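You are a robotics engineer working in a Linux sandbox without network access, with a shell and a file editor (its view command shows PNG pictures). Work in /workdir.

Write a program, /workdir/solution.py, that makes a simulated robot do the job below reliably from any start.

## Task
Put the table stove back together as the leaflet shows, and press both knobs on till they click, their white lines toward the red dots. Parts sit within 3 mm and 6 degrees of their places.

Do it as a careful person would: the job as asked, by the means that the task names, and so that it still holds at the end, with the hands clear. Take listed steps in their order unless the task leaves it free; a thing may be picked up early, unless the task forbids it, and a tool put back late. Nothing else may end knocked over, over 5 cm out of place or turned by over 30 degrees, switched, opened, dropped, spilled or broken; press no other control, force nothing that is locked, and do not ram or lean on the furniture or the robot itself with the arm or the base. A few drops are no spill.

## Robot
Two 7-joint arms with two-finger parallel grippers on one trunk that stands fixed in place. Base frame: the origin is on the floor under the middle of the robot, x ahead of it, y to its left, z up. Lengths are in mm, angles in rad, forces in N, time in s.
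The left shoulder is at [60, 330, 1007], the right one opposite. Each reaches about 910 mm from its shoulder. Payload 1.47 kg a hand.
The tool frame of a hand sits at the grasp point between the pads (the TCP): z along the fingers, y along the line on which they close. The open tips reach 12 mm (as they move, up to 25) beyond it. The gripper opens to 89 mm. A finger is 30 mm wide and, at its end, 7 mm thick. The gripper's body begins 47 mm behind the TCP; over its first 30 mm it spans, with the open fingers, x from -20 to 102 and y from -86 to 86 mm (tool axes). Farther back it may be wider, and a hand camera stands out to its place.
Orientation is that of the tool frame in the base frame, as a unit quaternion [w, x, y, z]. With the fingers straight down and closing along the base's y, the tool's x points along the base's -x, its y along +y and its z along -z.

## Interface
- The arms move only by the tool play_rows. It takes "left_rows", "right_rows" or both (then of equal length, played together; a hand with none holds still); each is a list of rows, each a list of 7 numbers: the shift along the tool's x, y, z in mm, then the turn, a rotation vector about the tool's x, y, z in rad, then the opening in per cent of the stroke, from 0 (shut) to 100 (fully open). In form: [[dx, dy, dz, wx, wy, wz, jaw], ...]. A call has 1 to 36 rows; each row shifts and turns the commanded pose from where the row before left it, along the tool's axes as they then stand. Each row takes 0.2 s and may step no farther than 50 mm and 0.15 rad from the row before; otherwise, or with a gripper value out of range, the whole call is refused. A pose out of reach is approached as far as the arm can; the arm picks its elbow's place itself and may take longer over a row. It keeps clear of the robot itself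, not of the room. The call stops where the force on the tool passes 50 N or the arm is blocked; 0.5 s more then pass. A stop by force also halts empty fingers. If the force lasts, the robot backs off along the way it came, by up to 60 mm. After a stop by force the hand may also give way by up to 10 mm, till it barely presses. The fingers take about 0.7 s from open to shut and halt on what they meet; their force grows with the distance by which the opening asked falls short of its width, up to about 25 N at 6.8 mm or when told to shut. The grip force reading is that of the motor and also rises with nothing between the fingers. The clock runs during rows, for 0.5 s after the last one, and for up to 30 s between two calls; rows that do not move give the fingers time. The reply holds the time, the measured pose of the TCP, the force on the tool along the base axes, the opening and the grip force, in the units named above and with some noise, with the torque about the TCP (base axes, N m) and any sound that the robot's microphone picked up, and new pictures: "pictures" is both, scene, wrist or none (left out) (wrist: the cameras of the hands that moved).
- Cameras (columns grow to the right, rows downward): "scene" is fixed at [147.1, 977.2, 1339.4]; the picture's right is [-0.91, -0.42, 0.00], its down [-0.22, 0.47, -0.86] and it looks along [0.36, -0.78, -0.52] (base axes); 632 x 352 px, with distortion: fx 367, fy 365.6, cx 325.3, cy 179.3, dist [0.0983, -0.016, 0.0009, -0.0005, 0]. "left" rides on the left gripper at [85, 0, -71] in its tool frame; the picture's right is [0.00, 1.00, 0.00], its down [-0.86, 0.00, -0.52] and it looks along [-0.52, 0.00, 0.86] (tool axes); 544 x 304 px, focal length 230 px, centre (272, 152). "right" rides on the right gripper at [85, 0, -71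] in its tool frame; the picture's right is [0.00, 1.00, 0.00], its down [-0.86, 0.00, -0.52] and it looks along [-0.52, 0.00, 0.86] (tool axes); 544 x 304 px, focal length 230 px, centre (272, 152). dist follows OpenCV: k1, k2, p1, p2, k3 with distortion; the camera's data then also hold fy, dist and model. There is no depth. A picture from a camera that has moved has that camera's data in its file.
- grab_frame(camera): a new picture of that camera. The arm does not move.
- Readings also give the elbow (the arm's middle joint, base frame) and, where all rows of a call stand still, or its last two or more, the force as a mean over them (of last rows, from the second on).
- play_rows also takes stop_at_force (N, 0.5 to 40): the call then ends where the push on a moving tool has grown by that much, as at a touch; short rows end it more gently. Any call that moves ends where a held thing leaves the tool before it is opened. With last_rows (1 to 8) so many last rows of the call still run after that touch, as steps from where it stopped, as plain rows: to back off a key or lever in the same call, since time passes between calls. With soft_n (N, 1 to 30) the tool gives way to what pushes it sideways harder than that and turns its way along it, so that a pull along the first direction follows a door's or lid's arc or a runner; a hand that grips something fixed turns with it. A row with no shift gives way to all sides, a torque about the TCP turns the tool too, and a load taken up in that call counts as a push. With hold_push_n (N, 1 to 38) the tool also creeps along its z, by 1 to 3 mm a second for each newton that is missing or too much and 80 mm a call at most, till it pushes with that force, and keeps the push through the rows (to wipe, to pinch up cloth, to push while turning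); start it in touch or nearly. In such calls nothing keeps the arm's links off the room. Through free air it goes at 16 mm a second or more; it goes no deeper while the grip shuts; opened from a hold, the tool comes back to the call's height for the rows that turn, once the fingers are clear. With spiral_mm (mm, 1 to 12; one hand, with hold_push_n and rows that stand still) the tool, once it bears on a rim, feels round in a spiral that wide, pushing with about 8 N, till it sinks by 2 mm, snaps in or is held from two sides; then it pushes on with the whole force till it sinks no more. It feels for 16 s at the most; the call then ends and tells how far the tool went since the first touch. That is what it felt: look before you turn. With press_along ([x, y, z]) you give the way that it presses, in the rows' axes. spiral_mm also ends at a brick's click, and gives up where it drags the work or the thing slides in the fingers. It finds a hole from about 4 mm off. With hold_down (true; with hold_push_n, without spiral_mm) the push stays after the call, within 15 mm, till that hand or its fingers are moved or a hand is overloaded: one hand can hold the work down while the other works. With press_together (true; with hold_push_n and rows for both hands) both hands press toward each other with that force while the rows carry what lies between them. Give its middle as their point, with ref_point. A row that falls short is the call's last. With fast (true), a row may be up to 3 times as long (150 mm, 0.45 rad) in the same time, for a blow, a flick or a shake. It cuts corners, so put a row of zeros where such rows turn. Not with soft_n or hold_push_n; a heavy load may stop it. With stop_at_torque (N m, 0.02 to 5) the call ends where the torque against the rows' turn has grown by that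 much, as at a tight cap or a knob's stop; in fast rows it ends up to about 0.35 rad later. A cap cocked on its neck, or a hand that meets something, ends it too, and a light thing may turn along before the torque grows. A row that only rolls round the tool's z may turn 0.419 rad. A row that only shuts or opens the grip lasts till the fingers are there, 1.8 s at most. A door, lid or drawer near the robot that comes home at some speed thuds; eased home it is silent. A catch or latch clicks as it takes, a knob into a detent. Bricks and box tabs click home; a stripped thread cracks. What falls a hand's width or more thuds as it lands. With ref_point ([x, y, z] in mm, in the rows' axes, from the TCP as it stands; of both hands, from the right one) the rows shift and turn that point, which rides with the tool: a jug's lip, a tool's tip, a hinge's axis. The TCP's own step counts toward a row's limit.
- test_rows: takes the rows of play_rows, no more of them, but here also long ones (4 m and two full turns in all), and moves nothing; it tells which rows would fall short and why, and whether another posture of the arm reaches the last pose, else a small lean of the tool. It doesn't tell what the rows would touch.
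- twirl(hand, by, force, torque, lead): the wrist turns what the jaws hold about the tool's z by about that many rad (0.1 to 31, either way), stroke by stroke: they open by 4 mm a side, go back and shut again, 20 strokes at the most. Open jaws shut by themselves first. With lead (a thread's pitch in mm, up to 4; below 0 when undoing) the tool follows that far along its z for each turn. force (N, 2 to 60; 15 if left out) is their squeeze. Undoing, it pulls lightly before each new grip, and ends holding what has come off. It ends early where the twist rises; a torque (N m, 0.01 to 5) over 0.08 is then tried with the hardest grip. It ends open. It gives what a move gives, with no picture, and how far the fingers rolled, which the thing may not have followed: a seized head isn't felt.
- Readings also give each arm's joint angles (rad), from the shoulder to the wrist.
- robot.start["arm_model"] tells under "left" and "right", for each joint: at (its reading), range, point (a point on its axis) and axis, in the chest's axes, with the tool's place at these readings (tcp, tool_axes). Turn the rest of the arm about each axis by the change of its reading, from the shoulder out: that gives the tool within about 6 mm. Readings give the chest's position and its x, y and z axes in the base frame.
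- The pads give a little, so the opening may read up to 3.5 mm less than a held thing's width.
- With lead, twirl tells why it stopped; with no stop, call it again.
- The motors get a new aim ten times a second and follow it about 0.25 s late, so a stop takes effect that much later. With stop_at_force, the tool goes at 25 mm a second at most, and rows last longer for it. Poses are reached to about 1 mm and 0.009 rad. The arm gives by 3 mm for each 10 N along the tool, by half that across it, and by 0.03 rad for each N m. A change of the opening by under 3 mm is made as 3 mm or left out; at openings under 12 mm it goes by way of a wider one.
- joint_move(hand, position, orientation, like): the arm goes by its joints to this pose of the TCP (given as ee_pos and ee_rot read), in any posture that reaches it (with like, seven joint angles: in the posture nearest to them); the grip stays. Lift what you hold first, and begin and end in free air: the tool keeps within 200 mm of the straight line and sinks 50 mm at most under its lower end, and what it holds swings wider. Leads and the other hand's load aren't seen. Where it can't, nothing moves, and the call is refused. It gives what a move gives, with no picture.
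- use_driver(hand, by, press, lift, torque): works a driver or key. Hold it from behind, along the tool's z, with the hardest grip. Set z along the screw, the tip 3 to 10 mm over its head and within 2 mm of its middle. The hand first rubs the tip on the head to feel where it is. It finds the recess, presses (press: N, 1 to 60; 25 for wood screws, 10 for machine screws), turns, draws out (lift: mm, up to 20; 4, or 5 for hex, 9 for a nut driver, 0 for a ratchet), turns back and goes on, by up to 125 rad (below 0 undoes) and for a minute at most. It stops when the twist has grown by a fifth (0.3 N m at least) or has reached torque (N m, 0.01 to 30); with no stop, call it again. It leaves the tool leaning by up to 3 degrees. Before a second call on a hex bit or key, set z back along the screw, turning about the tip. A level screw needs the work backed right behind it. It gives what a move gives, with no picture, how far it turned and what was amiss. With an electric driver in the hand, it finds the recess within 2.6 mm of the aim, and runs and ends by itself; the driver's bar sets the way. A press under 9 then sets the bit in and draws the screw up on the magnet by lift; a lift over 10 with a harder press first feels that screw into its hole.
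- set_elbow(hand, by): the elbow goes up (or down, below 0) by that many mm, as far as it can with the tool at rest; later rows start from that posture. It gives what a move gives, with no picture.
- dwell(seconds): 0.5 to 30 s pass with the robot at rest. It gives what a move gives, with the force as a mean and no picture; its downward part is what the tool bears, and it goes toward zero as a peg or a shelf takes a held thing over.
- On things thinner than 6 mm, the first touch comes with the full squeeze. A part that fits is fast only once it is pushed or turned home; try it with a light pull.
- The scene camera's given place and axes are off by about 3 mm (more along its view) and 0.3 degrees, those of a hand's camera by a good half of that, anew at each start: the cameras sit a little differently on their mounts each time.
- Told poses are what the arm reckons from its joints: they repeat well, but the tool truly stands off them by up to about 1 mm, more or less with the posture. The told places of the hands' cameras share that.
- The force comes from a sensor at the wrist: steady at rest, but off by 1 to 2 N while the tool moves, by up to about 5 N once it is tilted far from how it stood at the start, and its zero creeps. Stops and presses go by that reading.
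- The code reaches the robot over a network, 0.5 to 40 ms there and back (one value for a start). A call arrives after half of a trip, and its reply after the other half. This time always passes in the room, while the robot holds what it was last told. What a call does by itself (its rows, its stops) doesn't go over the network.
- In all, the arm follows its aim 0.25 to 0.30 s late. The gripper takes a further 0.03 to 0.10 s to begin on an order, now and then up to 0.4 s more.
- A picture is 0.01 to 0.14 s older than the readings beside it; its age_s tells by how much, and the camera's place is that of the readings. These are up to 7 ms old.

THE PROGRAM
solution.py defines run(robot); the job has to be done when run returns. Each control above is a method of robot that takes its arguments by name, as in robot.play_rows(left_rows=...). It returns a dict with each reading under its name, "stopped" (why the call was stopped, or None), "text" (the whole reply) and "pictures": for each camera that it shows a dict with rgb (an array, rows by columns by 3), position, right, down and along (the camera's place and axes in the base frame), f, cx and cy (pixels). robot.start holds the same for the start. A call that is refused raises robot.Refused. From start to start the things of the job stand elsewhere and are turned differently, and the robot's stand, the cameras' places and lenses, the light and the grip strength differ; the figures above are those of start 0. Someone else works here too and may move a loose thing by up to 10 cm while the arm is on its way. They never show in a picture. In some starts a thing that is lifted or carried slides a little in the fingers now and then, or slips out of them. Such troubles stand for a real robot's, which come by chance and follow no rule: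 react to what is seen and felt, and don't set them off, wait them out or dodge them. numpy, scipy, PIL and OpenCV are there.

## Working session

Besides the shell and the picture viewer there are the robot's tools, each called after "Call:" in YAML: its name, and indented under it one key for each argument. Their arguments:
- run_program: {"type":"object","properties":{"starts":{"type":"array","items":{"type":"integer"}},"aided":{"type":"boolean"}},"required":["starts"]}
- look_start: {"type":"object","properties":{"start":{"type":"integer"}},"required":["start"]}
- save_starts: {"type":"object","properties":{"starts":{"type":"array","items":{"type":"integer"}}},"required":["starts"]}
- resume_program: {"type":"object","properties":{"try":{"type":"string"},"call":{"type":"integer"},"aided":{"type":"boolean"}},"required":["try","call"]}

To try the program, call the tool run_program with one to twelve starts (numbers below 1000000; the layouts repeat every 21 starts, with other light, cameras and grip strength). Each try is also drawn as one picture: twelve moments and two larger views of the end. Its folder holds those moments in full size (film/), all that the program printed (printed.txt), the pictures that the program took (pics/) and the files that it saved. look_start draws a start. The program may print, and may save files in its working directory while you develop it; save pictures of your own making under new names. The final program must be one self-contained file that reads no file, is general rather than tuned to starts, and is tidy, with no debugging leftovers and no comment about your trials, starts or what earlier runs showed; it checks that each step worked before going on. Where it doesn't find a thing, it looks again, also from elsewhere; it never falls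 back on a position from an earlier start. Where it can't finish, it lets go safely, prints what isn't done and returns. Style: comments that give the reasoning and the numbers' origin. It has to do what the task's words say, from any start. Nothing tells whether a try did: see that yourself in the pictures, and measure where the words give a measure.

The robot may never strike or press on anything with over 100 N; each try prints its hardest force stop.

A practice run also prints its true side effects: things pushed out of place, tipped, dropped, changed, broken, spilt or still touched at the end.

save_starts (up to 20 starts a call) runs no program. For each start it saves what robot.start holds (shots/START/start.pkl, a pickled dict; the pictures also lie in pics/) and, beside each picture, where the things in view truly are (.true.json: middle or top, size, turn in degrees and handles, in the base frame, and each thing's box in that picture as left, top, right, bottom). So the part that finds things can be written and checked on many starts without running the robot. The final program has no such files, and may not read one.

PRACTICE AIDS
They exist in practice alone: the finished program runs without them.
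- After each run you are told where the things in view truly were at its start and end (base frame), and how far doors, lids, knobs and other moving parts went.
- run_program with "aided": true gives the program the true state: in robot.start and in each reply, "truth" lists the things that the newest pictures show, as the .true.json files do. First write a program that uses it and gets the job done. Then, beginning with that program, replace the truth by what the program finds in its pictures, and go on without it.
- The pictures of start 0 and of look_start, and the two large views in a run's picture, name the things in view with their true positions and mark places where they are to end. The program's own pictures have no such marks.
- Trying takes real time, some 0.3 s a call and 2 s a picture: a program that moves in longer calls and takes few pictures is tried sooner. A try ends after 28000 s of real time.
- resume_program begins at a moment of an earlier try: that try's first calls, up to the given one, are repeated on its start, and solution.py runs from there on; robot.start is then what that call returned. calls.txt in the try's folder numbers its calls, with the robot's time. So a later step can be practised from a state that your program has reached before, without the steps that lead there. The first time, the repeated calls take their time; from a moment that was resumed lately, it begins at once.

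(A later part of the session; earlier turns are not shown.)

```bash
cd /workdir; grep -n "" runs/031_start74/log.txt | awk -F: '{ $1=""; print }' | grep -E "^ \[(17[0-9]|18[0-9]|19[0-9]) " | cut -c1-260
```

```text
 [171   416]   see #46 match 0.95 shift [ 0.4 -0.5] err [ 0.5  0.5 -0.5]
 [171   416] plan small burner cap [480.5 -34.9 739.5] right cost 10 w 32 out 0 tilt 0 angles [180.  -0.   0.]>[15. -0.  0.]
 [174   427]   see #47 match 0.82 shift [-0.4 -0.2] err [-0.9 -1.1 -0.5]
 [176   430]   see #48 match 0.67 shift [-0.1 -0. ] err [-1.  -1.1 -0.5]
 [180   439]   peek #49 [0.83, 0.96, 0.77] seat [1.  0.7 0. ] sunk [-0.6] w 31.3 left slide [-0.7 -0.8 -0.4] tilt 1 
 [182   443]   lower 4.0 [0.2, -0.5, 0.8]
 [183   461]    ! play_rows ['the right tool went since the first touch  [-0.4, 3.3, 0.3]']
 [184   462] SETBACK the arm did not get there
 [184   462] PRINT The small burner cap on the right  the arm did not get there.
 [186   471]   lower 3.7 [-0.1, -0.4, 0.0]
 [189   474] LANDED small burner cap from [-106.   16.  -60.] at [-105.   17.  -71.] tilt 0
 [198   496]   INSPECT #50 [481. -35. 751.] 1.49 [482.5 -35.2 739.5] err [ 0.5 -1.2 -0.5]
```

```bash
cd /workdir; sed -n 420,900p dev/main.py
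```

```text
        # How far below the camera each pixel sees; the border sees nothing.
        self.depth = np.pad(np.full(np.array(xx.shape) - 6, 2000, np.float32), 3)

    def project(self, points):
        local = (points - self.origin) @ self.axes
        return self.focal * local[..., :2] / np.maximum(local[..., 2:], 1) + self.centre

    def cast(self, pixels, z):
        """Where the rays through the pixels meet the level z."""
        flat = (pixels - self.centre) / self.focal
        ray = np.concatenate([flat, np.ones_like(flat[..., :1])], -1) @ self.axes.T
        return self.origin + ray * (z - self.origin[2]) / np.minimum(ray[..., 2:], -1e-3)

    @staticmethod
    def sample(image, pixels):
        rows = pixels.reshape(-1, pixels.shape[-2], 2).astype(np.float32)
        return cv2.remap(image, rows, None, cv2.INTER_LINEAR).reshape(pixels.shape[:-1] + image.shape[2:])

    def hide(self, points, below=np.inf):
        """Leave out what lies in line with the convex body with these corners, below a height."""
        hull = cv2.convexHull(np.round(self.project(points)).astype(np.int32))
        behind = cv2.dilate(cv2.fillConvexPoly(np.zeros(self.depth.shape, np.uint8), hull, 1), None) > 0
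        self.depth[behind] = self.depth[behind].clip(max=max(0, self.origin[2] - below))

    def shows(self, points, pixels):
        return self.sample(self.depth, pixels) > (self.origin[2] - points[..., 2]).clip(0)

    def colour(self, thing, points):
        """The colour at points that are given in a thing's frame."""
        points = thing.p + points @ thing.axes.T
        pixels = self.project(points)
        shown = self.sample(self.rgb, pixels)[self.shows(points, pixels)]
        return np.median(shown, axis=0) + 1 if len(shown) else np.ones(3)

    def trace(self, outline, p, axes):
        """Pixels and normals of an outline at one pose or many; which samples face the camera;
        which of those are in view."""
        points, tangents, faces = (outline[:, k] @ np.swapaxes(axes, -1, -2) for k in range(3))
        points = points + p[..., None, :]
        pixels = self.project(points)
        normals = (self.project(points + tangents) - pixels)[..., ::-1] * [1, -1]
        normals /= np.linalg.norm(normals, axis=-1, keepdims=True) + 1e-9
        facing = ((self.origin - points) * faces).sum(-1) >= 0
        return pixels, normals, facing, facing & self.shows(points, pixels)

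    def tally(self, outline, p, axes, blur):
        """How many samples lie on edges that run their way; how many of these would do so on
        plain stripes; how many samples are in view; and how many face the camera."""
        if blur not in self.edges:
            self.edges[blur] = cv2.GaussianBlur(self.edges[0], (0, 0), blur)
        pixels, normals, facing, seen = self.trace(outline, p, axes)
        edges = self.sample(self.edges[blur], pixels) @ [1, 1j] * seen
        wanted = (normals @ [1, -1j]) ** 2 * seen
        striped = (edges.sum(-1) * wanted.sum(-1)).real / seen.sum(-1).clip(1)
        return (edges * wanted).sum(-1).real, striped, seen.sum(-1), facing.sum(-1)

    def snap(self, outline, p, axes, span):
        """Find the strongest edge within so many pixels across each sample. Returns a function
        that tells how far the outline misses these edges at any pose; least squares on that is
        a robust (Cauchy) fit, with a scale of half a pixel."""
        pixels, normals, _, seen = self.trace(outline, p, axes)
        across = np.linspace(-span, span, 21)
        tensor = self.sample(self.tensor, pixels[:, None] + across[:, None] * normals[:, None])
        strength = (tensor * np.c_[normals ** 2, 2 * normals.prod(1)][:, None]).sum(-1).clip(1e-6)
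        peak = strength.max(1)
        crest = (strength / peak[:, None] - 0.6).clip(0)
        found = pixels + normals * ((crest * across).sum(1) / crest.sum(1))[:, None]
        weights = seen * np.sqrt(peak / (peak + 25))

        def misses(q, turned):
            miss = ((self.project(q + outline[:, 0] @ turned.T) - found) * normals).sum(1)
            return weights * np.sign(miss) * np.sqrt(np.log1p(4 * miss ** 2))
        return misses

    def settle(self, thing, reach, swing, share=0.5):
        """The thing as it stands in this picture, within a reach and a swing of the guess."""
        kind = thing.kind
        freedoms = [(slide(X), reach, reach / 6), (slide(Y), reach, reach / 6)]
        if not kind.round:
            freedoms = [(slide(X), reach, 1.5), (slide(Y), reach, 1.5), (spin(Z), swing, 7 if kind is KNOB else 2)]
        amounts, score = fit([self], kind.outline, thing.p, thing.axes, freedoms, share)
        return Thing(kind, thing.p + [*amounts[:2], 0], thing.yaw + amounts[2:].sum(), sure=score / kind.least)

    def has_colours(self, thing, on_table=True):
        """Whether a thing shows its own colour and, on the table, has brown wood round it."""
        kind = thing.kind
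        own, around = (self.colour(thing, circle(*where)[:, 0]) for where in (kind.face, (kind.radius + 14, 0)))
        (red, green, blue), brightness = own / own.sum(), own.sum() / around.sum()
        suits = {'brass': green - blue > 0.15,
                 'steel': red - blue < 0.09 and brightness > (1.1 if on_table else 0.5),
                 'black': (red - blue < 0.11 or brightness < 0.7) and brightness < 1.2}[kind.colour]
        if not on_table:
            return suits
        return suits and around[0] - around[2] > 0.055 * around.sum() and (kind is not KNOB or self.has_line(thing))

    def has_line(self, knob):
        """Whether the bar is white on the knob's front half and dark on the other."""
        front, back = (self.colour(knob, line((6 * s, 0, 24), (13 * s, 0, 24))[:, 0]) for s in (1, -1))
        return front.sum() > 1.2 * back.sum()

    def places(self, z, gap):
        rows, columns = self.depth.shape
        return self.cast(np.dstack(np.meshgrid(np.arange(0., columns, gap), np.arange(0., rows, gap))), z)

    def spot(self, kind, z):
        """All things of a kind that stand on the level z."""
        places = self.places(z, 2)
        scores = np.array([match([self], thinned(kind.circles, 48), row, np.eye(3), 0.9, 0.8) for row in places])
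        peaks = (scores == maximum_filter(scores, 9)) & (scores > 0.25)
        found = [self.settle(Thing(kind, p, 0), 3, kind.period / 2, share=0.9)
                 for p in places[peaks][np.argsort(-scores[peaks])[:8]]]
        return [thing for thing in found if thing.sure >= 1 and self.has_colours(thing)]

    def spot_strays(self, radius, z):
        """The places where anything of about this radius stands out from the wood round it."""
        places = self.places(z, 3)
        points = places[..., None, :] + np.vstack([0 * Z, thinned(circle(1.3 * radius + 10, 0), 24)[:, 0]])
        pixels = self.project(points)
        shown = self.shows(points, pixels)
        shade = self.sample(np.log(cv2.GaussianBlur(self.rgb, (0, 0), 2) + 10), pixels)
        own, around = shade[..., :1, :], shade[..., 1:, :]
        wood = shown[..., 1:] & (around[..., 0] - around[..., 1] > 0.1)
        # A shadow or a streak of grain goes on to one side at least; a part differs from all.
        contrast = np.sort(np.where(wood, np.linalg.norm(around - own, axis=-1), 9))[..., 2]
        contrast *= shown[..., 0] & (wood.mean(-1) > 0.55)
        return places[(contrast == maximum_filter(contrast, 15)) & (contrast > 0.35)]

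    def spot_stove(self):
        """The stove's place and yaw, from a pair of red dots with washers beside them, or None."""
        red, green, blue = np.moveaxis(self.rgb + 10, 2, 0)
        # The dots are as blue as they are green; wood and brass are not.
        redness = (red - green - 2 * abs(green - blue)) / (red + green + blue)
        _, _, stats, middles = cv2.connectedComponentsWithStats((redness > 0.1).astype(np.uint8))
        best, stove = 0.6, None
        for pair in itertools.permutations(middles[1:][np.argsort(-stats[1:, 4])[:12]], 2):
            left, right = self.cast(np.array(pair), self.origin[2] - 1) - self.origin
            drop = 2 * SPINDLE[1] / apart(left, right)      # their known distance gives their depth
            p = self.origin + drop * (left + right) / 2
            yaw = np.degrees(np.arctan2(*(left - right)[1::-1])) - 90
            if drop < 700 and match([self], PANEL, p, rot_z(yaw), 0.9, 0.8) > 0.25:
                ray = (p - self.origin) / drop
                freedoms = [(slide(ray), 8, 1), (spin(Z), 1.5, 0.5), (slide(X), 0, 1), (slide(Y), 0, 1)]
                amounts, _ = fit([self], STOVE, p, rot_z(yaw), freedoms)
                p, yaw = p + amounts[0] * ray + [*amounts[2:], 0], wrap(yaw + amounts[1])
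                score = match([self], PANEL, p, rot_z(yaw), 0, 0.8)
                if score > best:
                    best, stove = score, (p, yaw)
        return stove


def match(pictures, outline, p, axes, blur, share, wary=0):
    """1 where every sample lies on an edge that runs its way, about 0 on anything else. The
    figure is cut where less than the given share of the outline is in view. A wary match makes
    less of straight edges, which a circle that is seen edge on would fit."""
    agreeing, striped, seen, facing = np.sum([picture.tally(outline, p, axes, blur) for picture in pictures], axis=0)
    return (agreeing - wary * striped) / np.maximum(seen, share * facing + 1e-9)


def fit(pictures, outline, p, axes, freedoms, share=0.5):
    """Move an outline from a pose to where it suits the pictures best. Each freedom is a motion
    (see slide and spin), how far to try it either way, and the step to try it in. Returns the
    amount of each motion, and the match."""
    motions = np.array([motion for motion, _, _ in freedoms])

    def pose(amounts):
        motion = amounts @ motions
        return p + motion[..., :3], Rotation.from_rotvec(motion[..., 3:]).as_matrix() @ axes

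    def misses(amounts):
        # The last terms hold a motion in place that the edges say nothing about.
        return np.concatenate([snap(*pose(amounts)) for snap in snaps] + [0.02 * (amounts - first)])

    grid = np.array(list(itertools.product(
        *(np.arange(-(reach // step), reach // step + 1) * float(step) for _, reach, step in freedoms))))
    best = first = grid[np.argmax(match(pictures, outline, *pose(grid), 0.9, share))]
    for span in (2.5, 2, 1.5):
        snaps = [picture.snap(outline, *pose(best), span) for picture in pictures]
        best = least_squares(misses, best, method='lm').x
    return best, float(match(pictures, outline, *pose(best), 0, share))


def hunt(pictures, kind, centre, possible):
    """The likeliest ways in which a part lies near a point. Of a great many random guesses
    (middle, lean and yaw) that the function given deems possible, the better ones are varied
    ever more finely, on edges that are blurred ever less."""
    random = np.random.default_rng(0)
    solid = joined(kind.circles, kind.sides)

    def poses(guesses):
        # The edges of the sides count on the lean being about x; the others don't mind.
        yaws = np.degrees(np.arctan2(guesses[:, 4], guesses[:, 3])) if kind.round else guesses[:, 5]
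        axes = leaning(guesses[:, 3:5]) @ rot_z(yaws)
        return guesses[:, :3] - kind.height / 2 * axes[..., 2], axes

    def rate(guesses, probe, blur):
        feet, axes = poses(guesses)
        good, scores = np.flatnonzero(possible(kind, feet, axes[..., 2])), np.full(len(guesses), -1.)
        for first in range(0, len(good), 5000):
            some = good[first:first + 5000]
            scores[some] = match(pictures, probe, feet[some], axes[some], blur, 0.6, wary=0.6)
        return scores

    reach, lean, turn = 55 + kind.radius, 90 if kind.small else 60, kind.period / 2
    guesses = np.r_[centre, 0, 0, 0] + random.uniform(-1, 1, (500000, 6)) * [reach, reach, 75, lean, lean, turn]
    spread, blur = np.r_[kind.radius * np.array([0.12, 0.12, 0.25]), 15, 15, turn], max(kind.radius / 12, 2)
    scores = rate(guesses, thinned(solid, 48), blur)    # the marks would only mislead at first
    outline = joined(solid, kind.marks)
    for count in 2 ** np.arange(10, 2, -1):
        kept = guesses[np.argsort(-scores)[:count], None]
        varied = kept + spread * random.normal(size=(count, 50, 6)) * random.uniform(size=(count, 50, 1))
        scores = rate(varied.reshape(-1, 6), thinned(outline, 48 if kind.round else 72), blur).reshape(count, -1)
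        guesses, scores = varied[np.arange(count), scores.argmax(1)], scores.max(1)
        spread, blur = spread * [0.8, 0.8, 0.8, 0.8, 0.8, 0.6], max(0.75 * blur, 0.9)

    found = []
    for p, axes in zip(*poses(guesses)):
        motions = [*map(slide, (X, Y, Z)), *map(spin, axes.T[:2 if kind.round else 3])]
        amounts, _ = fit(pictures, outline, p, axes, [(motion, 0, 1) for motion in motions], 0.6)
        motion = amounts @ motions
        found.append(Thing.of(kind, p + motion[:3], Rotation.from_rotvec(motion[3:]).as_matrix() @ axes))
    return found


class Hand:
    """One arm with its gripper and camera."""

    def __init__(self, robot, name):
        self.robot, self.name, self.reply = robot, name, robot.start
        self.side = 1 if name == 'left' else -1
        self.shoulder = np.array([60, 330 * self.side, 1007])
        self.rest = Pose(self.shoulder + [300, 110 * self.side, 53], 0, 10)
        self.opening = FULL_OPENING
        self.mount_errors = []
        self.clicks = 0     # heard while it moved

    def read(self, name):
        return self.reply[f'{self.name}_{name}']

    @property
    def p(self):
        return np.array(self.read('ee_pos'), float)

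    @property
    def axes(self):
        return Rotation.from_quat(np.roll(self.read('ee_rot'), -1)).as_matrix()

    @property
    def joints(self):
        return np.array(self.read('joint angles'))

    @property
    def pose(self):
        """The yaw is counted on through the last joint, so that a turn never runs into its stop."""
        return Pose.of(self.p, self.axes, self.bearing(self.p) + self.side * np.degrees(self.joints[6]))

    def bearing(self, p):
        return np.degrees(np.arctan2(*(p - self.shoulder)[1::-1]))

    def slack(self, pose):
        """Reach to spare. By the arm's model, the wrist lies on a circle of radius 76 mm, 247 mm
        behind the TCP, and gets 649 mm from the shoulder at the most."""
        along = pose.axes[:, 2]
        arm = pose.p - 247 * along - self.shoulder
        return 649 - np.hypot(arm @ along, np.linalg.norm(np.cross(arm, along)) - 76)

    def play(self, rows, **options):
        """Returns why the rows were stopped, or None."""
        jaw = 100 * self.opening / FULL_OPENING
        for first in range(0, len(rows), 36):
            part = [[*map(float, row), jaw] for row in rows[first:first + 36]]
            self.reply = self.robot.play_rows(**{f'{self.name}_rows': part}, **options)
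            self.clicks += any(sound in str(self.reply.get('heard')) for sound in ('snap', 'click'))
            if self.reply['stopped']:
                break
        return self.reply['stopped']

    def move(self, *way, step=30, **options):
        """Go through the poses in straight lines, by at most step mm and 7 degrees a row; a last
        row at rest lets the arm catch up, as a picture is a little older than its readings."""
        p, axes, rows = self.p, self.axes, []
        for start, end in zip((self.pose, *way), way):
            for pose in start.toward(end, step, 7):
                swing = Rotation.from_matrix(axes.T @ pose.axes).as_rotvec()
                pieces = int(np.linalg.norm(swing) / 0.14) + 1
                rows += [[*(pose.p - p) @ axes, *swing / pieces]] + [[0, 0, 0, *swing / pieces]] * (pieces - 1)
                p, axes = pose.p, pose.axes
        return self.play(rows + [[0] * 6], **options)

    def is_at(self, pose):
        return np.linalg.norm(self.p - pose.p) < 4

    def unwind(self):
        """Left to itself the elbow drifts outward, till the first joint meets its stop. This
        puts it back on top; the arm has to be at its place of rest, far from everything."""
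        if abs(self.joints - REST_JOINTS)[[0, 2]].max() > np.radians(25):
            try:
                self.reply = self.robot.joint_move(hand=self.name, position=self.p.tolist(),
                                                   orientation=list(self.read('ee_rot')), like=REST_JOINTS.tolist())
            except self.robot.Refused:
                self.reply = self.robot.set_elbow(hand=self.name, by=300)

    def set_opening(self, opening):
        self.opening = min(opening, FULL_OPENING)
        self.play([[0] * 6])

    def holds(self, grip):
        """The pads give by up to 3.5 mm."""
        return -3.5 <= self.read('gripper_width') - grip.width <= 2

    def look(self):
        """The camera sits a few mm off its nominal place, which is more than the parts' play.
        Whenever the fingers are wide open, their outline in the picture tells by how much."""
        shot = self.robot.grab_frame(camera=self.name)['pictures'][self.name]
        p, axes, opening = self.p, self.axes, self.read('gripper_width')
        picture = Picture(shot, p + axes @ CAMERA)
        if opening > FULL_OPENING - 2:
            shift, score = fit([picture], finger_outline(opening), p, axes, [(slide(a), 9, 1) for a in axes.T])
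            if score > 0.75:
                self.mount_errors.append(-shift)
        if self.mount_errors:
            picture.origin = picture.origin + axes @ np.median(self.mount_errors, axis=0)
        for hull, side in itertools.product((finger_hull, link_hull), (1, -1)):
            picture.hide(p + (hull(opening) * [1, side, 1]) @ axes.T)
        return picture


# ----------------------------------------------------------------------------------- the job

HOVER = 45      # height of the close look over a grip: the fingers then clear all but a support
SEATED = 3      # half the height of the lowest rim that a part could be standing on
PLAY = 12       # the fingers open so much wider than the part
FAINT = 0.55    # a fallen part that is seen so surely is just worth a try


def gripping(grip, thing, turn, tilt):
    """The tool's pose for a grip on a thing; turn and tilt count in the thing's frame. Tilted
    pads are moved along the part, so that it is held near their lower corner, and are raised to
    keep that corner at the grip's height. Pads that come from the side reach past its axis."""
    axes = Pose(thing.p, turn, tilt).axes
    along_pad = -13 * np.tanh(tilt / 26)
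    low = grip.low + (15 - abs(along_pad)) * abs(axes[2, 0])
    reach = tip(grip.width) - max(0, abs(tilt) - 45) / 7
    p = rot_z(turn) @ [-grip.out, 0, low] - axes @ [along_pad, 0, reach]
    return Pose.of(thing.p + thing.axes @ p, thing.axes @ axes, thing.yaw + turn)


@dataclass(frozen=True)
class Plan:
    cost: float
    hand: Hand
    grip: Grip
    tilt: float
    pick_turn: float    # the tool's yaw against the part's, where it is taken
    put_turn: float     # and against the yaw of its goal


@dataclass
class Load:
    plan: Plan
    origin: Thing       # as it lay when it was taken
    foot: np.ndarray    # these two in the tool frame
    axis: np.ndarray


class Job:
    def __init__(self, robot):
        self.hands = [Hand(robot, 'left'), Hand(robot, 'right')]
        self.stove, self.stove_yaw = None, None
        self.loose = []     # the parts that are known to lie about
        self.sites = []     # the parts as they first stood, and so places known to be on the table
        self.missed = []    # the parts as they stood before a grip on them failed
        self.done = []      # the steps done
        self.load = None

    # ---- what stands where

    @property
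    def table(self):
        return self.stove[2] - STOVE_HEIGHT

    def on_table(self, thing):
        return thing.upright and abs(thing.p[2] - self.table) < SEATED

    def on_stove(self, points):
        return self.stove + points @ rot_z(self.stove_yaw).T

    def goal(self, step):
        return Thing(step.kind, self.on_stove(step.place), self.stove_yaw + step.kind.yaw)

    def over_stove(self, points):
        """Level distance outside the stove's sides, below 0 inside."""
        local = ((points - self.stove) @ rot_z(self.stove_yaw))[..., :2]
        return (abs(local - STOVE_MIDDLE) - STOVE_HALF).max(-1)

    def drums(self, but=None):
        """The parts and the stove's pegs, each as the foot, radius and height of a drum."""
        pegs = [(p, radius, PEG_HEIGHT) for place, radius in ((BURNER, 24), (SPINDLE, 4))
                for p in self.on_stove(mirrored(place))]
        things = self.loose + [self.goal(step) for step in self.done]
        return pegs + [each for t in things if t is not but for each in t.drums]

    def clearance(self, points, drums, weight=1):
        """The least gap between the points and the table, the stove or the drums. A gap in
        height counts by the weight."""
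        z, (feet, radii, heights) = points[:, 2], (np.array(column)[:, None] for column in zip(*drums))
        return min(np.min(weight * (z - self.table)),
                   np.maximum(self.over_stove(points), weight * (z - self.stove[2])).min(),
                   np.maximum(apart(points, feet) - radii, weight * (z - feet[..., 2] - heights)).min())

    def room(self, point, thing):
        """The level gap round a thing if it stood at this point of the table."""
        gaps = [apart(point, p) - radius for p, radius, _ in self.drums(but=thing)]
        return min(self.over_stove(point), *gaps) - thing.kind.radius

    def ground(self, points, margin):
        """How high things reach within a margin round each point. The table counts as covered
        with small parts, since somebody may have moved one."""
        table = self.table + KNOB.height
        heights = [np.where(self.over_stove(points) < margin, self.stove[2], table)]
        return np.max(heights + [np.where(apart(points, p) < radius + margin, p[2] + height, table)
                                 for p, radius, height in self.drums()], axis=0)

    def floor(self, points):
        return np.where(self.over_stove(points) < 0, self.stove[2], self.table)

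    def could_rest(self, kind, feet, axes):
        """Whether parts with these feet and axes are neither in the air nor sunk into the table
        or the stove. The corner of the drum round a leaning part is empty, and may sink."""
        bottoms, _, _ = drum(kind, feet, axes)
        lowest, highest = self.floor(bottoms) - 12 * apart(axes, Z) - 3, self.ground(bottoms, kind.radius) + 5
        return (lowest < bottoms[:, 2]) & (bottoms[:, 2] < highest) & (axes[:, 2] > 0)

    def hidden(self, thing, pose):
        """The share of a thing's foot that the stove hides from the camera of a hand at this pose."""
        camera, rim = pose.p + pose.axes @ CAMERA, thing.p + circle(thing.kind.radius, 0)[:, 0]
        rise = (self.stove[2] - thing.p[2]) / (camera[2] - thing.p[2])
        return np.mean(self.over_stove(rim + rise * (camera - rim)) < 0) if self.on_table(thing) else 0

    def free_height(self):
        """With the TCP this high, the finger tips pass over everything with 20 mm to spare."""
        return max(p[2] + height for p, _, height in self.drums()) + 50

    # ---- getting about

    def route(self, start, end):
        """The leaflet stands behind the stove, so a way to or from back there goes round it."""
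        near, far = sorted((start, end), key=lambda pose: pose.p[0])
        corner = max(near.p[0], self.on_stove(BURNER)[0])
        return [start, far.moved((corner - far.p[0]) * X), end] if far.p[0] > corner + 40 else [start, end]

    def cross(self, hand, pose):
        """Rise over everything, cross and come down."""
        if self.stove is None:
            return hand.move(pose)
        z = self.free_height()
        return hand.move(*self.route(hand.pose.at_least(z), pose.at_least(z)), pose)

    def park(self, hand):
        self.cross(hand, hand.rest)
        hand.unwind()

    def travel(self, hand, pose):
        """Bring an empty hand to a pose, with the other out of the way. An arm that falls short,
        or whose upper arm has rolled over by a quarter turn, sets out afresh from its rest."""
        for other in self.hands:
            if other is not hand and not other.is_at(other.rest):
                self.park(other)
        self.cross(hand, pose)
        if not hand.is_at(pose) or abs(hand.joints[2]) > np.pi / 2:
            self.park(hand)
            self.cross(hand, pose)
        return hand.is_at(pose)

    def skimming(self, pose):
        """A pose of the loaded hand, brought to the height at which all clears by 12 mm."""
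        load = self.load
        points = pose.p + hand_hull(load.plan.grip.width) @ pose.axes.T
        bottom, radius, _ = drum(load.origin.kind, pose.p + pose.axes @ load.foot, pose.axes @ load.axis)
        return pose.up(12 + max((self.ground(points, 15) - points[:, 2]).max(),
                                self.ground(bottom, radius + 15) - bottom[2]))
```

```bash
cd /workdir; sed -n 900,1390p dev/main.py
```

```text
    def check_hold(self):
        if not self.load.plan.hand.holds(self.load.plan.grip):
            raise Setback('it slipped out of the fingers')

    def carry(self, pose):
        """Take the load to a pose. It goes low and at 100 mm/s, so that a part that slips out
        is neither thrown nor falls far."""
        hand = self.load.plan.hand
        self.check_hold()
        corners = self.route(hand.pose, replace(pose, p=np.r_[pose.p[:2], hand.p[2]]))
        way = corners[:1] + [between for a, b in itertools.pairwise(corners) for between in a.toward(b, 18, 7)]
        way = [self.skimming(between) for between in way]
        heights = maximum_filter([between.p[2] for between in way], 3)      # so the steps between clear, too
        heights[-1] = max(heights[-1], pose.p[2])
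        hand.move(*map(Pose.at_least, way, heights), pose, step=20)
        self.check_hold()
        if not hand.is_at(pose):
            raise Setback('the arm did not get there')

    # ---- finding things

    def look(self, hand):
        picture = hand.look()
        if self.stove is not None:
            corners = [(*(STOVE_MIDDLE + STOVE_HALF * signs), 0) for signs in itertools.product((1, -1), repeat=2)]
            picture.hide(self.on_stove(np.array(corners)), below=self.stove[2] - 8)
        return picture

    def look_down(self, point, height, hand=None):
        """A picture straight down on a point, or from as near to above it as the arm reaches."""
        hand = hand or self.hands[int(point[1] < 0)]
        pose = Pose(point + height * Z, 0, CAMERA_TILT)
        pose = pose.moved(-pose.axes @ CAMERA)
        if self.stove is not None:
            pose = pose.at_least(self.free_height())
        while hand.slack(pose) < 20 and apart(pose.p, hand.shoulder) > 300:
            pose = pose.moved(0.02 * (hand.shoulder - pose.p) * [1, 1, 0])
        self.travel(hand, pose)
        if hand.opening < FULL_OPENING:
            hand.set_opening(FULL_OPENING)
        return self.look(hand)

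    def find_stove(self, hand):
        """Look over the space before the robot from a little above its shoulders, then look at
        the stove from close by, with both burners in view for a long base line."""
        views = [(x, y * hand.side) for x in (570, 700, 450) for y in (100, 350, -100)]
        for x, y in views:
            stove = self.look_down(np.array([x, y, hand.shoulder[2]]), 150, hand).spot_stove()
            if stove:
                stove = self.look_down(stove[0] + rot_z(stove[1]) @ [20, 0, 0], 250, hand).spot_stove()
            if stove and hand.mount_errors:
                self.stove, self.stove_yaw = stove
                return
        raise Trouble('the stove was not found')

    def wanted(self, kind):
        return sum(step.kind is kind for step in STEPS if step not in self.done)

    def known(self, kind):
        return [t for t in self.loose if t.kind.name == kind.name]

    def forget(self, thing):
        self.loose = [t for t in self.loose if apart(t.p, thing.p) > 10]

    def scan(self, point, height=330):
        """Look down on a point of the table and take note of all parts that stand in view."""
        picture = self.look_down(np.r_[point[:2], self.table], height)
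        found = [thing for kind in dict.fromkeys(step.kind for step in STEPS) if self.wanted(kind)
                 for thing in picture.spot(kind, self.table)]
        fresh = [t for t in self.loose if not self.on_table(t)]
        for thing in sorted(found, key=lambda t: t.claim, reverse=True):
            overlapped = [t for t in self.loose + fresh if apart(thing.p, t.p) < thing.kind.radius + t.kind.radius - 8]
            if any(t in fresh or (t.kind is not thing.kind and t.claim > thing.claim) for t in overlapped):
                continue
            fresh.append(thing)
            self.loose = [t for t in self.loose if t not in overlapped]
            twins = self.known(thing.kind)
            if len(twins) >= self.wanted(thing.kind):     # then one of them has been moved
                stale = [t for t in twins if t not in fresh]
                if not stale:
                    continue
                self.loose.remove(min(stale, key=lambda t: apart(t.p, thing.p)))
            self.loose.append(thing)

    def viewpoints(self):
        """Points of the table round the stove; a second round looks from other places, since
        glare, fingers or the stove may hide a part from the first."""
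        rounds = (((-130, 130), (-90, 420), (150, 400)), ((-170, 40), (-170, 330), (20, 330), (20, 600), (260, 450)))
        return [self.on_stove(np.array([x, y * side, -STOVE_HEIGHT]))
                for views in rounds for side in (1, -1) for x, y in views]

    def search(self, enough):
        for point in self.viewpoints():
            if not enough():
                self.scan(point)

    def choose(self, step):
        """A part that has fallen comes first; else, of two equal parts, the one on the side
        where it is to go."""
        self.search(lambda: len(self.known(step.kind)) >= self.wanted(step.kind))
        for thing in reversed(self.missed):     # the fingers may have upset it
            if thing.kind is step.kind and not self.known(step.kind):
                self.recover(step.kind, thing.p)
        if not self.known(step.kind):
            raise Trouble(f'no {step.kind.name} was found')
        return max(self.known(step.kind), key=lambda t: (not self.on_table(t), t.p[1] * step.side))

    # ---- finding a part that has fallen

    def look_past(self, kind, point, height, hand=None):
        """Look down, and leave out the known things that could be taken for a part of this kind."""
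        picture = self.look_down(point, height, hand)
        for p, radius, top in self.drums():
            if radius < kind.radius + 14:
                picture.hide(p + joined(circle(radius + 3, 0), circle(radius + 3, top))[:, 0], below=p[2] + top + 2)
        return picture

    def inspect(self, kind, where):
        """The likeliest way in which a part lies near a point. Pictures from three sides give
        its height and its lean."""
        centre, hand = np.r_[where[:2], self.stove[2]], self.hands[int(where[1] < 0)]
        pictures = [self.look_past(kind, centre + [x, y, 0], 140 + 2 * kind.radius, hand)
                    for x, y in ((-80, 0), (-10, 70), (-10, -70))]

        def rated(thing):
            # Clutter matches by up to about 0.45, a true part mostly by 0.6 or more.
            outline = joined(thing.kind.outline, thing.kind.sides)
            sure = match(pictures, outline, thing.p, thing.axes, 0, 0.6, wary=0.6) / 0.55
            sunk = thing.middle[2] < self.floor(thing.middle)
            coloured = any(picture.has_colours(thing, False) for picture in pictures)
            return replace(thing, sure=sure if coloured and not sunk else sure / 2)

        found = [t for side in (kind, kind.under) if side for t in hunt(pictures, side, centre, self.could_rest)]
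        # The edges of a top fit an underside just as well, but an underside has more of them.
        thing = max(map(rated, found), key=lambda t: t.sure * (1.2 if t.kind.flipped else 1))
        # A lean that lifts the rim by less than 2.5 mm is within the error of the fit. So is one
        # of twice that where a small part has nothing to lean on: tipped over, it would lean more.
        alone = kind.small and self.room(thing.middle, thing) > 0
        if kind.radius * apart(thing.axes[:, 2], Z) < (5 if alone else 2.5):
            z = self.table if abs(thing.p[2] - self.table) < 6 else thing.p[2]
            return replace(thing, p=np.r_[thing.middle[:2], z], lean=(0, 0))
        return thing

    def locate(self, kind, where):
        """A part that was last known to be at a point, or None. One that comes to lean on
        something stays near by; one that falls on the open table may roll a long way."""
        thing = self.inspect(kind, where)
        if apart(thing.middle, where) > 50 and thing.sure > FAINT:     # at the edge of the hunt, or beyond
            thing = self.inspect(kind, thing.middle)
        checked = [where]
        for point in sorted(self.viewpoints(), key=lambda p: apart(p, where))[:8]:
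            if thing.sure >= 1:
                break
            picture = self.look_past(kind, point, 330)
            places = [t.p for t in picture.spot(kind, self.table)]
            places += list(picture.spot_strays(kind.radius, self.table + 8)) if kind.small else []
            for p in sorted(places, key=lambda p: apart(p, where)):
                beside_stove = self.over_stove(p) > 10 and p[0] < self.on_stove(BURNER)[0] + 100
                if thing.sure < 1 and beside_stove and apart(p, point) < 250 and min(apart(p, np.array(checked))) > 40:
                    checked.append(p)
                    thing = max(thing, self.inspect(kind, p), key=lambda t: t.sure)
        return thing if thing.sure > FAINT else None

    def recover(self, kind, where):
        thing = self.locate(kind, where)
        if thing:
            self.loose.append(thing)

    # ---- planning a grip

    def end_cost(self, hand, grip, thing, turn, tilt, drums):
        """How awkward it is to hold a thing so: infinite where it cannot be done."""
        pose = gripping(grip, thing, turn, tilt)
        bearing = hand.bearing(pose.p)
        twist = abs(pose.yaw - bearing)
        # The last joint turns a little farther than 160 degrees. Beyond these tilts the camera
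        # or the gripper's body would be lower than the finger tips.
        if twist > 160 or not -46 < pose.tilt < 64 or abs(pose.roll) > 46:
            return np.inf
        high = max(p[2] + height for p, _, height in drums) + 85
        slack = min(hand.slack(pose), hand.slack(pose.at_least(high)))
        # The tips are meant to come close to what lies beneath, and heights are well known.
        hull = hand_hull(min(grip.width + PLAY, FULL_OPENING))
        gap = self.clearance(pose.p + hull @ pose.axes.T, drums, np.where(hull[:, 2] > hull[:, 2].max() - 1, 10, 1))
        if slack < 8 or gap < 2:
            return np.inf
        # The wrist bends far only where the fingers point away from the shoulder.
        outward, sideways, _ = pose.axes[:, 2] @ rot_z(bearing)
        bend = max(0, np.hypot(min(outward, 0), sideways) - 0.4)
        hidden = self.hidden(thing, pose) + self.hidden(thing, pose.up(HOVER))
        return (abs(pose.tilt) / 2 + abs(pose.roll) + twist / 15 + 100 * bend
                + max(0, 25 - slack) + 4 * max(0, 10 - gap) + 15 * hidden)

    def plan(self, thing, goal, drums, tried=()):
        """The least awkward way to take a thing to its goal with one grip, clear of the drums, or
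        None. The tilt against the part is the same at both ends; with an upright part it serves to
        gain reach. Yaws that have been tried in vain are avoided, for a look from another side."""
        kind, best = thing.kind, Plan(np.inf, *[None] * 5)
        tilts = range(-90, 91, 5) if kind.small and not thing.upright else range(-15, 46, 5)
        for tilt, hand, grip in itertools.product(sorted(tilts, key=abs), self.hands, kind.grips):
            if thing.upright and abs(tilt) + grip.cost > best.cost:
                continue
            picks, puts = ({turn: self.end_cost(hand, grip, end, turn, tilt, drums)
                            for turn in range(-540, 541, grip.every)
                            if abs(end.yaw + turn - hand.bearing(end.p)) < 175} for end in (thing, goal))
            for turn in picks:
                picks[turn] += 20 * sum(apart(p, thing.p) < 10 and abs(wrap(thing.yaw + turn - yaw)) < 40
                                        for p, yaw in tried)
            for a, b in itertools.product(picks, puts):
                if (a - b) % kind.period == 0 and grip.cost + picks[a] + puts[b] < best.cost:
                    best = Plan(grip.cost + picks[a] + puts[b], hand, grip, tilt, a, b)
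        return best if best.hand else None

    def plan_relay(self, thing, site, leans, tried):
        """A plan to set a part down on a site of the table with one of the leans, the less the
        better, and its goal there; or None."""
        kind, options = thing.kind, []
        bearing = self.hands[int(site[1] < 0)].bearing(site)
        for lean in leans:
            goal = Thing(kind, 0 * Z, bearing, tuple((lean - 180 * kind.flipped) * rot_z(bearing)[:2, 1]))
            # The pads stand out under a leaning part, so it may have to drop the last 10 mm.
            goal = replace(goal, p=site + (10 if lean % 180 else 0) * Z - goal.drum[0])
            plan = self.plan(thing, goal, self.drums(but=thing), tried)
            if plan:
                options.append((plan.cost + 2 * lean, plan, goal))
        return min(options, key=lambda option: option[0])[1:] if options else None

    def choose_relay(self, step, thing, tried):
        """A plan to take a part to a free site on the way to its seat, and its goal there; or None."""
        kind, seat = thing.kind, self.goal(step)
        if thing.upright:
            sites = [t.p for t in self.sites if (kind.small or not t.kind.small) and apart(t.p, thing.p) > 30]
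        else:   # it may topple or roll, so it needs the wide space that a dish or a support has left
            sites = [t.p for t in self.sites if not t.kind.small]
        sites.sort(key=lambda p: apart(p, thing.p) + apart(p, seat.p) / 2)
        # The hand tilts through 108 degrees at the most, so a part that lies upside down is let
        # go still leaning by up to 72, from where it topples onto its foot. Failing that, it is
        # first moved as it is, to where there is room to turn it.
        righting = (0, 30, 45, 60, 72) if kind.small and not thing.upright else (0,)
        for leans, site in itertools.product([righting, (180,)] if kind.flipped else [righting], sites):
            option = self.room(site, thing) > 8 and self.plan_relay(thing, site, leans, tried)
            if option and self.plan(Thing(step.kind, site, option[1].yaw), seat, self.drums(but=thing)):
                self.scan(site, 280)
                if self.room(site, thing) > 8:
                    return option
        return None

    # ---- handling a part

    def recognise(self, hand, thing, reach, lenience=1):
        picture = self.look(hand)
        seen = picture.settle(thing, reach, 8)
        return seen if seen.sure >= lenience and (thing.kind is not KNOB or picture.has_line(seen)) else None

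    def grasp(self, thing, plan):
        """From above a part, go down, take it and lift it clear. Returns whether that worked."""
        hand, grip = plan.hand, plan.grip
        pose = gripping(grip, thing, plan.pick_turn, plan.tilt)
        blocked = hand.move(pose.back(HOVER - 10), pose, step=5, stop_at_force=4)
        if not self.on_table(thing):
            ready = hand.is_at(pose)    # its height is less sure, so the tips may touch down early
        elif blocked or self.hidden(thing, pose) > 0.2:
            ready = not blocked
        else:
            still = self.recognise(hand, thing, 6, lenience=0.7)
            ready = still and apart(still.p, thing.p) < 2.5
        if ready:
            hand.set_opening(0)
            if hand.holds(grip):
                foot = (thing.p - hand.p) @ hand.axes * [1, 0, 1]   # the fingers centre it
                self.load = Load(plan, thing, foot, thing.axes[:, 2] @ hand.axes)
                hand.move(self.skimming(pose), step=10)
                return True
            hand.set_opening(grip.width + PLAY)
        hand.move(pose.back(HOVER), step=15)
        return False

    def pick(self, thing, plan):
        """Take a part that stands on the table, after a close look. Returns whether that
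        worked; if not, what is known of the table is brought up to date."""
        hand, grip = plan.hand, plan.grip
        hand.opening = min(grip.width + PLAY, FULL_OPENING)
        view = gripping(grip, thing, plan.pick_turn, plan.tilt).up(HOVER)
        if self.hidden(thing, view) > 0.2:
            view = view.moved((thing.p - view.p - view.axes @ CAMERA) * [0.8, 0.8, 0]).at_least(self.free_height())
        self.travel(hand, view)
        self.forget(thing)
        seen = self.recognise(hand, thing, 9)
        if seen and apart(seen.p, thing.p) > 5:
            self.loose.append(seen)
            return False
        if seen:
            above = gripping(grip, seen, plan.pick_turn, plan.tilt).up(HOVER)
            if apart(hand.p, above.p) > 8:
                self.travel(hand, above)
            if self.grasp(seen, plan):
                return True
        self.missed.append(thing)
        self.scan(thing.p, 280)
        return False

    def peek(self, step):
        """Carry the part to where the camera sees both it and its seat. Returns the goal as it
        is seen from there, and takes note if the part has slid down in the fingers."""
        load, kind, goal = self.load, step.kind, self.goal(step)
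        plan, hand = load.plan, load.plan.hand
        pose = gripping(plan.grip, goal, plan.put_turn, plan.tilt)
        if kind is not SUPPORT:     # which can be seen through
            # Put the seat in the middle of the strip of picture that the load leaves free.
            angle, distance = np.radians(6 if kind is DISH else 16), 190 if kind is DISH else 140
            sight = CAMERA + distance * np.array([-np.sin(angle), 0, np.cos(angle)])
            pose = replace(pose, p=goal.p + (kind.entry - kind.level) * Z - pose.axes @ sight)
        for higher in (0, 20):
            self.carry(pose.at_least(self.skimming(pose).p[2]).up(higher))
            picture = self.look(hand)
            shifts, scores = zip(*(fit([picture], guide, np.r_[goal.p[:2], self.stove[2]], rot_z(self.stove_yaw),
                                       [(slide(X), 6, 1), (slide(Y), 6, 1)], 0.4) for guide in step.guides))
            if min(scores) > 0.55:
                (sunk,), score = fit([picture], kind.outline, hand.p + hand.axes @ load.foot,
                                     rot_z(hand.pose.yaw - plan.put_turn), [(slide(-Z), 12, 0.5)], 0.3)
                if sunk > 1 and score > 0.5 * kind.least:
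                    load.foot = load.foot - sunk * hand.axes[2]
                return replace(goal, p=goal.p + [*np.mean(shifts, axis=0), 0])
        raise Setback('its seat was not seen')

    def lower(self, goal, turn, margin):
        """Lower the load till it bears; that may be a margin above or below its goal. Returns
        how far above the goal it then is."""
        plan = self.load.plan
        pose = gripping(plan.grip, goal, turn, plan.tilt)
        pose = replace(pose, p=goal.p - pose.axes @ self.load.foot)
        lowest = self.table + 1 - (hand_hull(plan.grip.width) @ pose.axes[2]).min()
        self.carry(pose.up(margin + 8))
        plan.hand.move(pose.up(margin + 6), pose.up(-margin - 4).at_least(lowest), step=2, stop_at_force=5)
        self.check_hold()
        return plan.hand.p[2] - pose.p[2]

    def let_go(self):
        """Returns where the load then is, or where it slipped out."""
        load, hand, self.load = self.load, self.load.plan.hand, None
        where = hand.p + hand.axes @ (load.foot + load.origin.kind.height / 2 * load.axis)
        hand.set_opening(load.plan.grip.width + PLAY)
        hand.move(hand.pose.back(HOVER), step=15)
        return where

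    def put_back(self):
        with suppress(Setback):
            self.lower(self.load.origin, self.load.plan.pick_turn, 0)
        return self.let_go()

    def place(self, step):
        """Bring the load to its seat and let go. Returns it as it should then stand."""
        plan, hand = self.load.plan, self.load.plan.hand
        for each in self.hands:
            each.clicks = 0
        for _ in range(2):
            goal = self.peek(step)
            height = self.lower(goal, plan.put_turn, step.kind.entry - step.kind.level)
            if height > SEATED:
                before = hand.p
                hand.play([[0] * 6] * 2, hold_push_n=8, spiral_mm=4, press_along=(-hand.axes[2]).tolist())
                self.check_hold()
                *aside, rise = hand.p - before
                goal, height = replace(goal, p=goal.p + [*aside, 0]), height + rise
            if height <= SEATED:
                self.let_go()
                return goal
        raise Setback('it did not go into its seat')

    def relay(self, thing, plan, goal):
        """Set a part down elsewhere on the table. Returns where it then is."""
        plan.hand.opening = min(plan.grip.width + PLAY, FULL_OPENING)
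        reached = self.travel(plan.hand, gripping(plan.grip, thing, plan.pick_turn, plan.tilt).back(HOVER))
        self.forget(thing)
        if not (reached and self.grasp(thing, plan)):
            return thing.middle
        self.lower(goal, plan.put_turn, 16)
        where = self.let_go()
        self.park(plan.hand)    # steep tilts leave the arm in an awkward posture
        return where

    def drag(self, thing):
        """Draw a small part that is hemmed in on the table 45 mm into the open, with the shut
        finger tips on its top. Returns where it then is."""
        foot, _, height = thing.drum
        front = min(t.p[0] for t in self.sites)     # the table may end before this
        way = max(circle(45, 0)[:, 0], key=lambda way: sum(
            min(self.room(foot + share * way, thing), foot[0] + way[0] - front + 20) for share in (0.3, 0.6, 1)))
        top = Thing(replace(thing.kind, grips=(Grip(0, height),), period=360), foot, 0)
        plan = self.plan(top, replace(top, p=foot + way), self.drums(but=thing))
        if not (plan and thing.kind.small and self.over_stove(foot) > 0):
            raise Trouble(f'no grip gets at the {thing.kind.name} where it lies')
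        hand, pose = plan.hand, gripping(plan.grip, top, plan.pick_turn, plan.tilt)
        hand.set_opening(0)
        if self.travel(hand, pose.up(10)) and hand.move(pose.up(-12), step=2, stop_at_force=3):
            rows = [[0] * 6] * 4 + [[*way @ hand.axes / 15, 0, 0, 0]] * 15
            hand.play(rows, hold_push_n=5, press_along=(-hand.axes[2]).tolist())
        self.forget(thing)
        return hand.p

    def set_right(self, step, thing, tried):
        """Bring a part that no grip takes straight to its seat a step nearer to one that does."""
        option = self.choose_relay(step, thing, tried)
        if option:
            tried.append((thing.p, thing.yaw + option[0].pick_turn))
        self.recover(step.kind, self.relay(thing, *option) if option else self.drag(thing))

    def press(self, knob):
        """Press a knob home with the shut finger tips; its catch takes at about 20 N. The hand
        stands upright for this, since a leaning one also pushes sideways and cocks the knob.
        Returns whether it has clicked, which it may have done already as it was felt onto its spindle."""
        pose = Pose(knob.p + (KNOB.height + tip(0)) * Z, knob.yaw, 0)
        hand = max(self.hands, key=lambda hand: min(hand.slack(pose), 20) - apart(hand.p, pose.p) / 100)
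        hand.set_opening(0)
        for force in (28, 38):
            if self.travel(hand, pose.up(8)):
                hand.move(pose.up(-25), step=1.5, stop_at_force=force)
                hand.move(pose.up(HOVER), step=10)
            if any(hand.clicks for hand in self.hands):
                return True
        return False

    def confirm(self, step, hand, goal):
        """Whether a part that has been let go is seen in its place; a knob is then pressed home."""
        def in_place(thing):
            turned = 0 if step.kind.round else wrap(thing.yaw - goal.yaw, step.kind.period)
            down = thing.upright and abs(thing.p[2] - goal.p[2]) < SEATED
            return down and apart(thing.p, goal.p) < 2.2 and abs(turned) < 4

        seen = self.recognise(hand, goal, 9)
        if not (seen and in_place(seen)):
            seen = self.locate(step.kind, goal.p)
        if seen and in_place(seen) and (step.kind is not KNOB or self.press(seen)):
            return True
        if seen:
            self.loose.append(seen)
        return False

    def do(self, step):
        tried = []
        for _ in range(12):
            thing = self.choose(step)
            plan = self.on_table(thing) and self.plan(thing, self.goal(step), self.drums(but=thing), tried)
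            try:
                if not plan:
                    self.set_right(step, thing, tried)
                elif not self.pick(thing, plan):
                    tried.append((thing.p, thing.yaw + plan.pick_turn))
                elif self.confirm(step, plan.hand, self.place(step)):
                    self.done.append(step)
                    return
            except Setback as setback:
                print(f'The {step.name}: {setback}.')
                hand = self.load.plan.hand
                held = hand.holds(self.load.plan.grip)
                self.recover(step.kind, self.put_back())
                if held:    # then the stove may not be where it was
                    self.find_stove(hand)
        raise Trouble(f'the {step.name} could not be put in place')

    def assemble(self):
        for hand in self.hands:
            self.park(hand)
        for hand in self.hands:
            self.find_stove(hand)
        self.search(lambda: len(self.loose) == len(STEPS))
        self.sites = list(self.loose)
        for step in STEPS:
            self.do(step)

    def stand_clear(self):
        if self.load:
            self.put_back()
        for hand in self.hands:
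            self.park(hand)


def run(robot):
    job = Job(robot)
    try:
        job.assemble()
        print('The stove is together, and both knobs have clicked.')
    except (Trouble, robot.Refused) as trouble:
        print(f'Stopped: {trouble}. Not done:', ', '.join(s.name for s in STEPS if s not in job.done))
    job.stand_clear()
```

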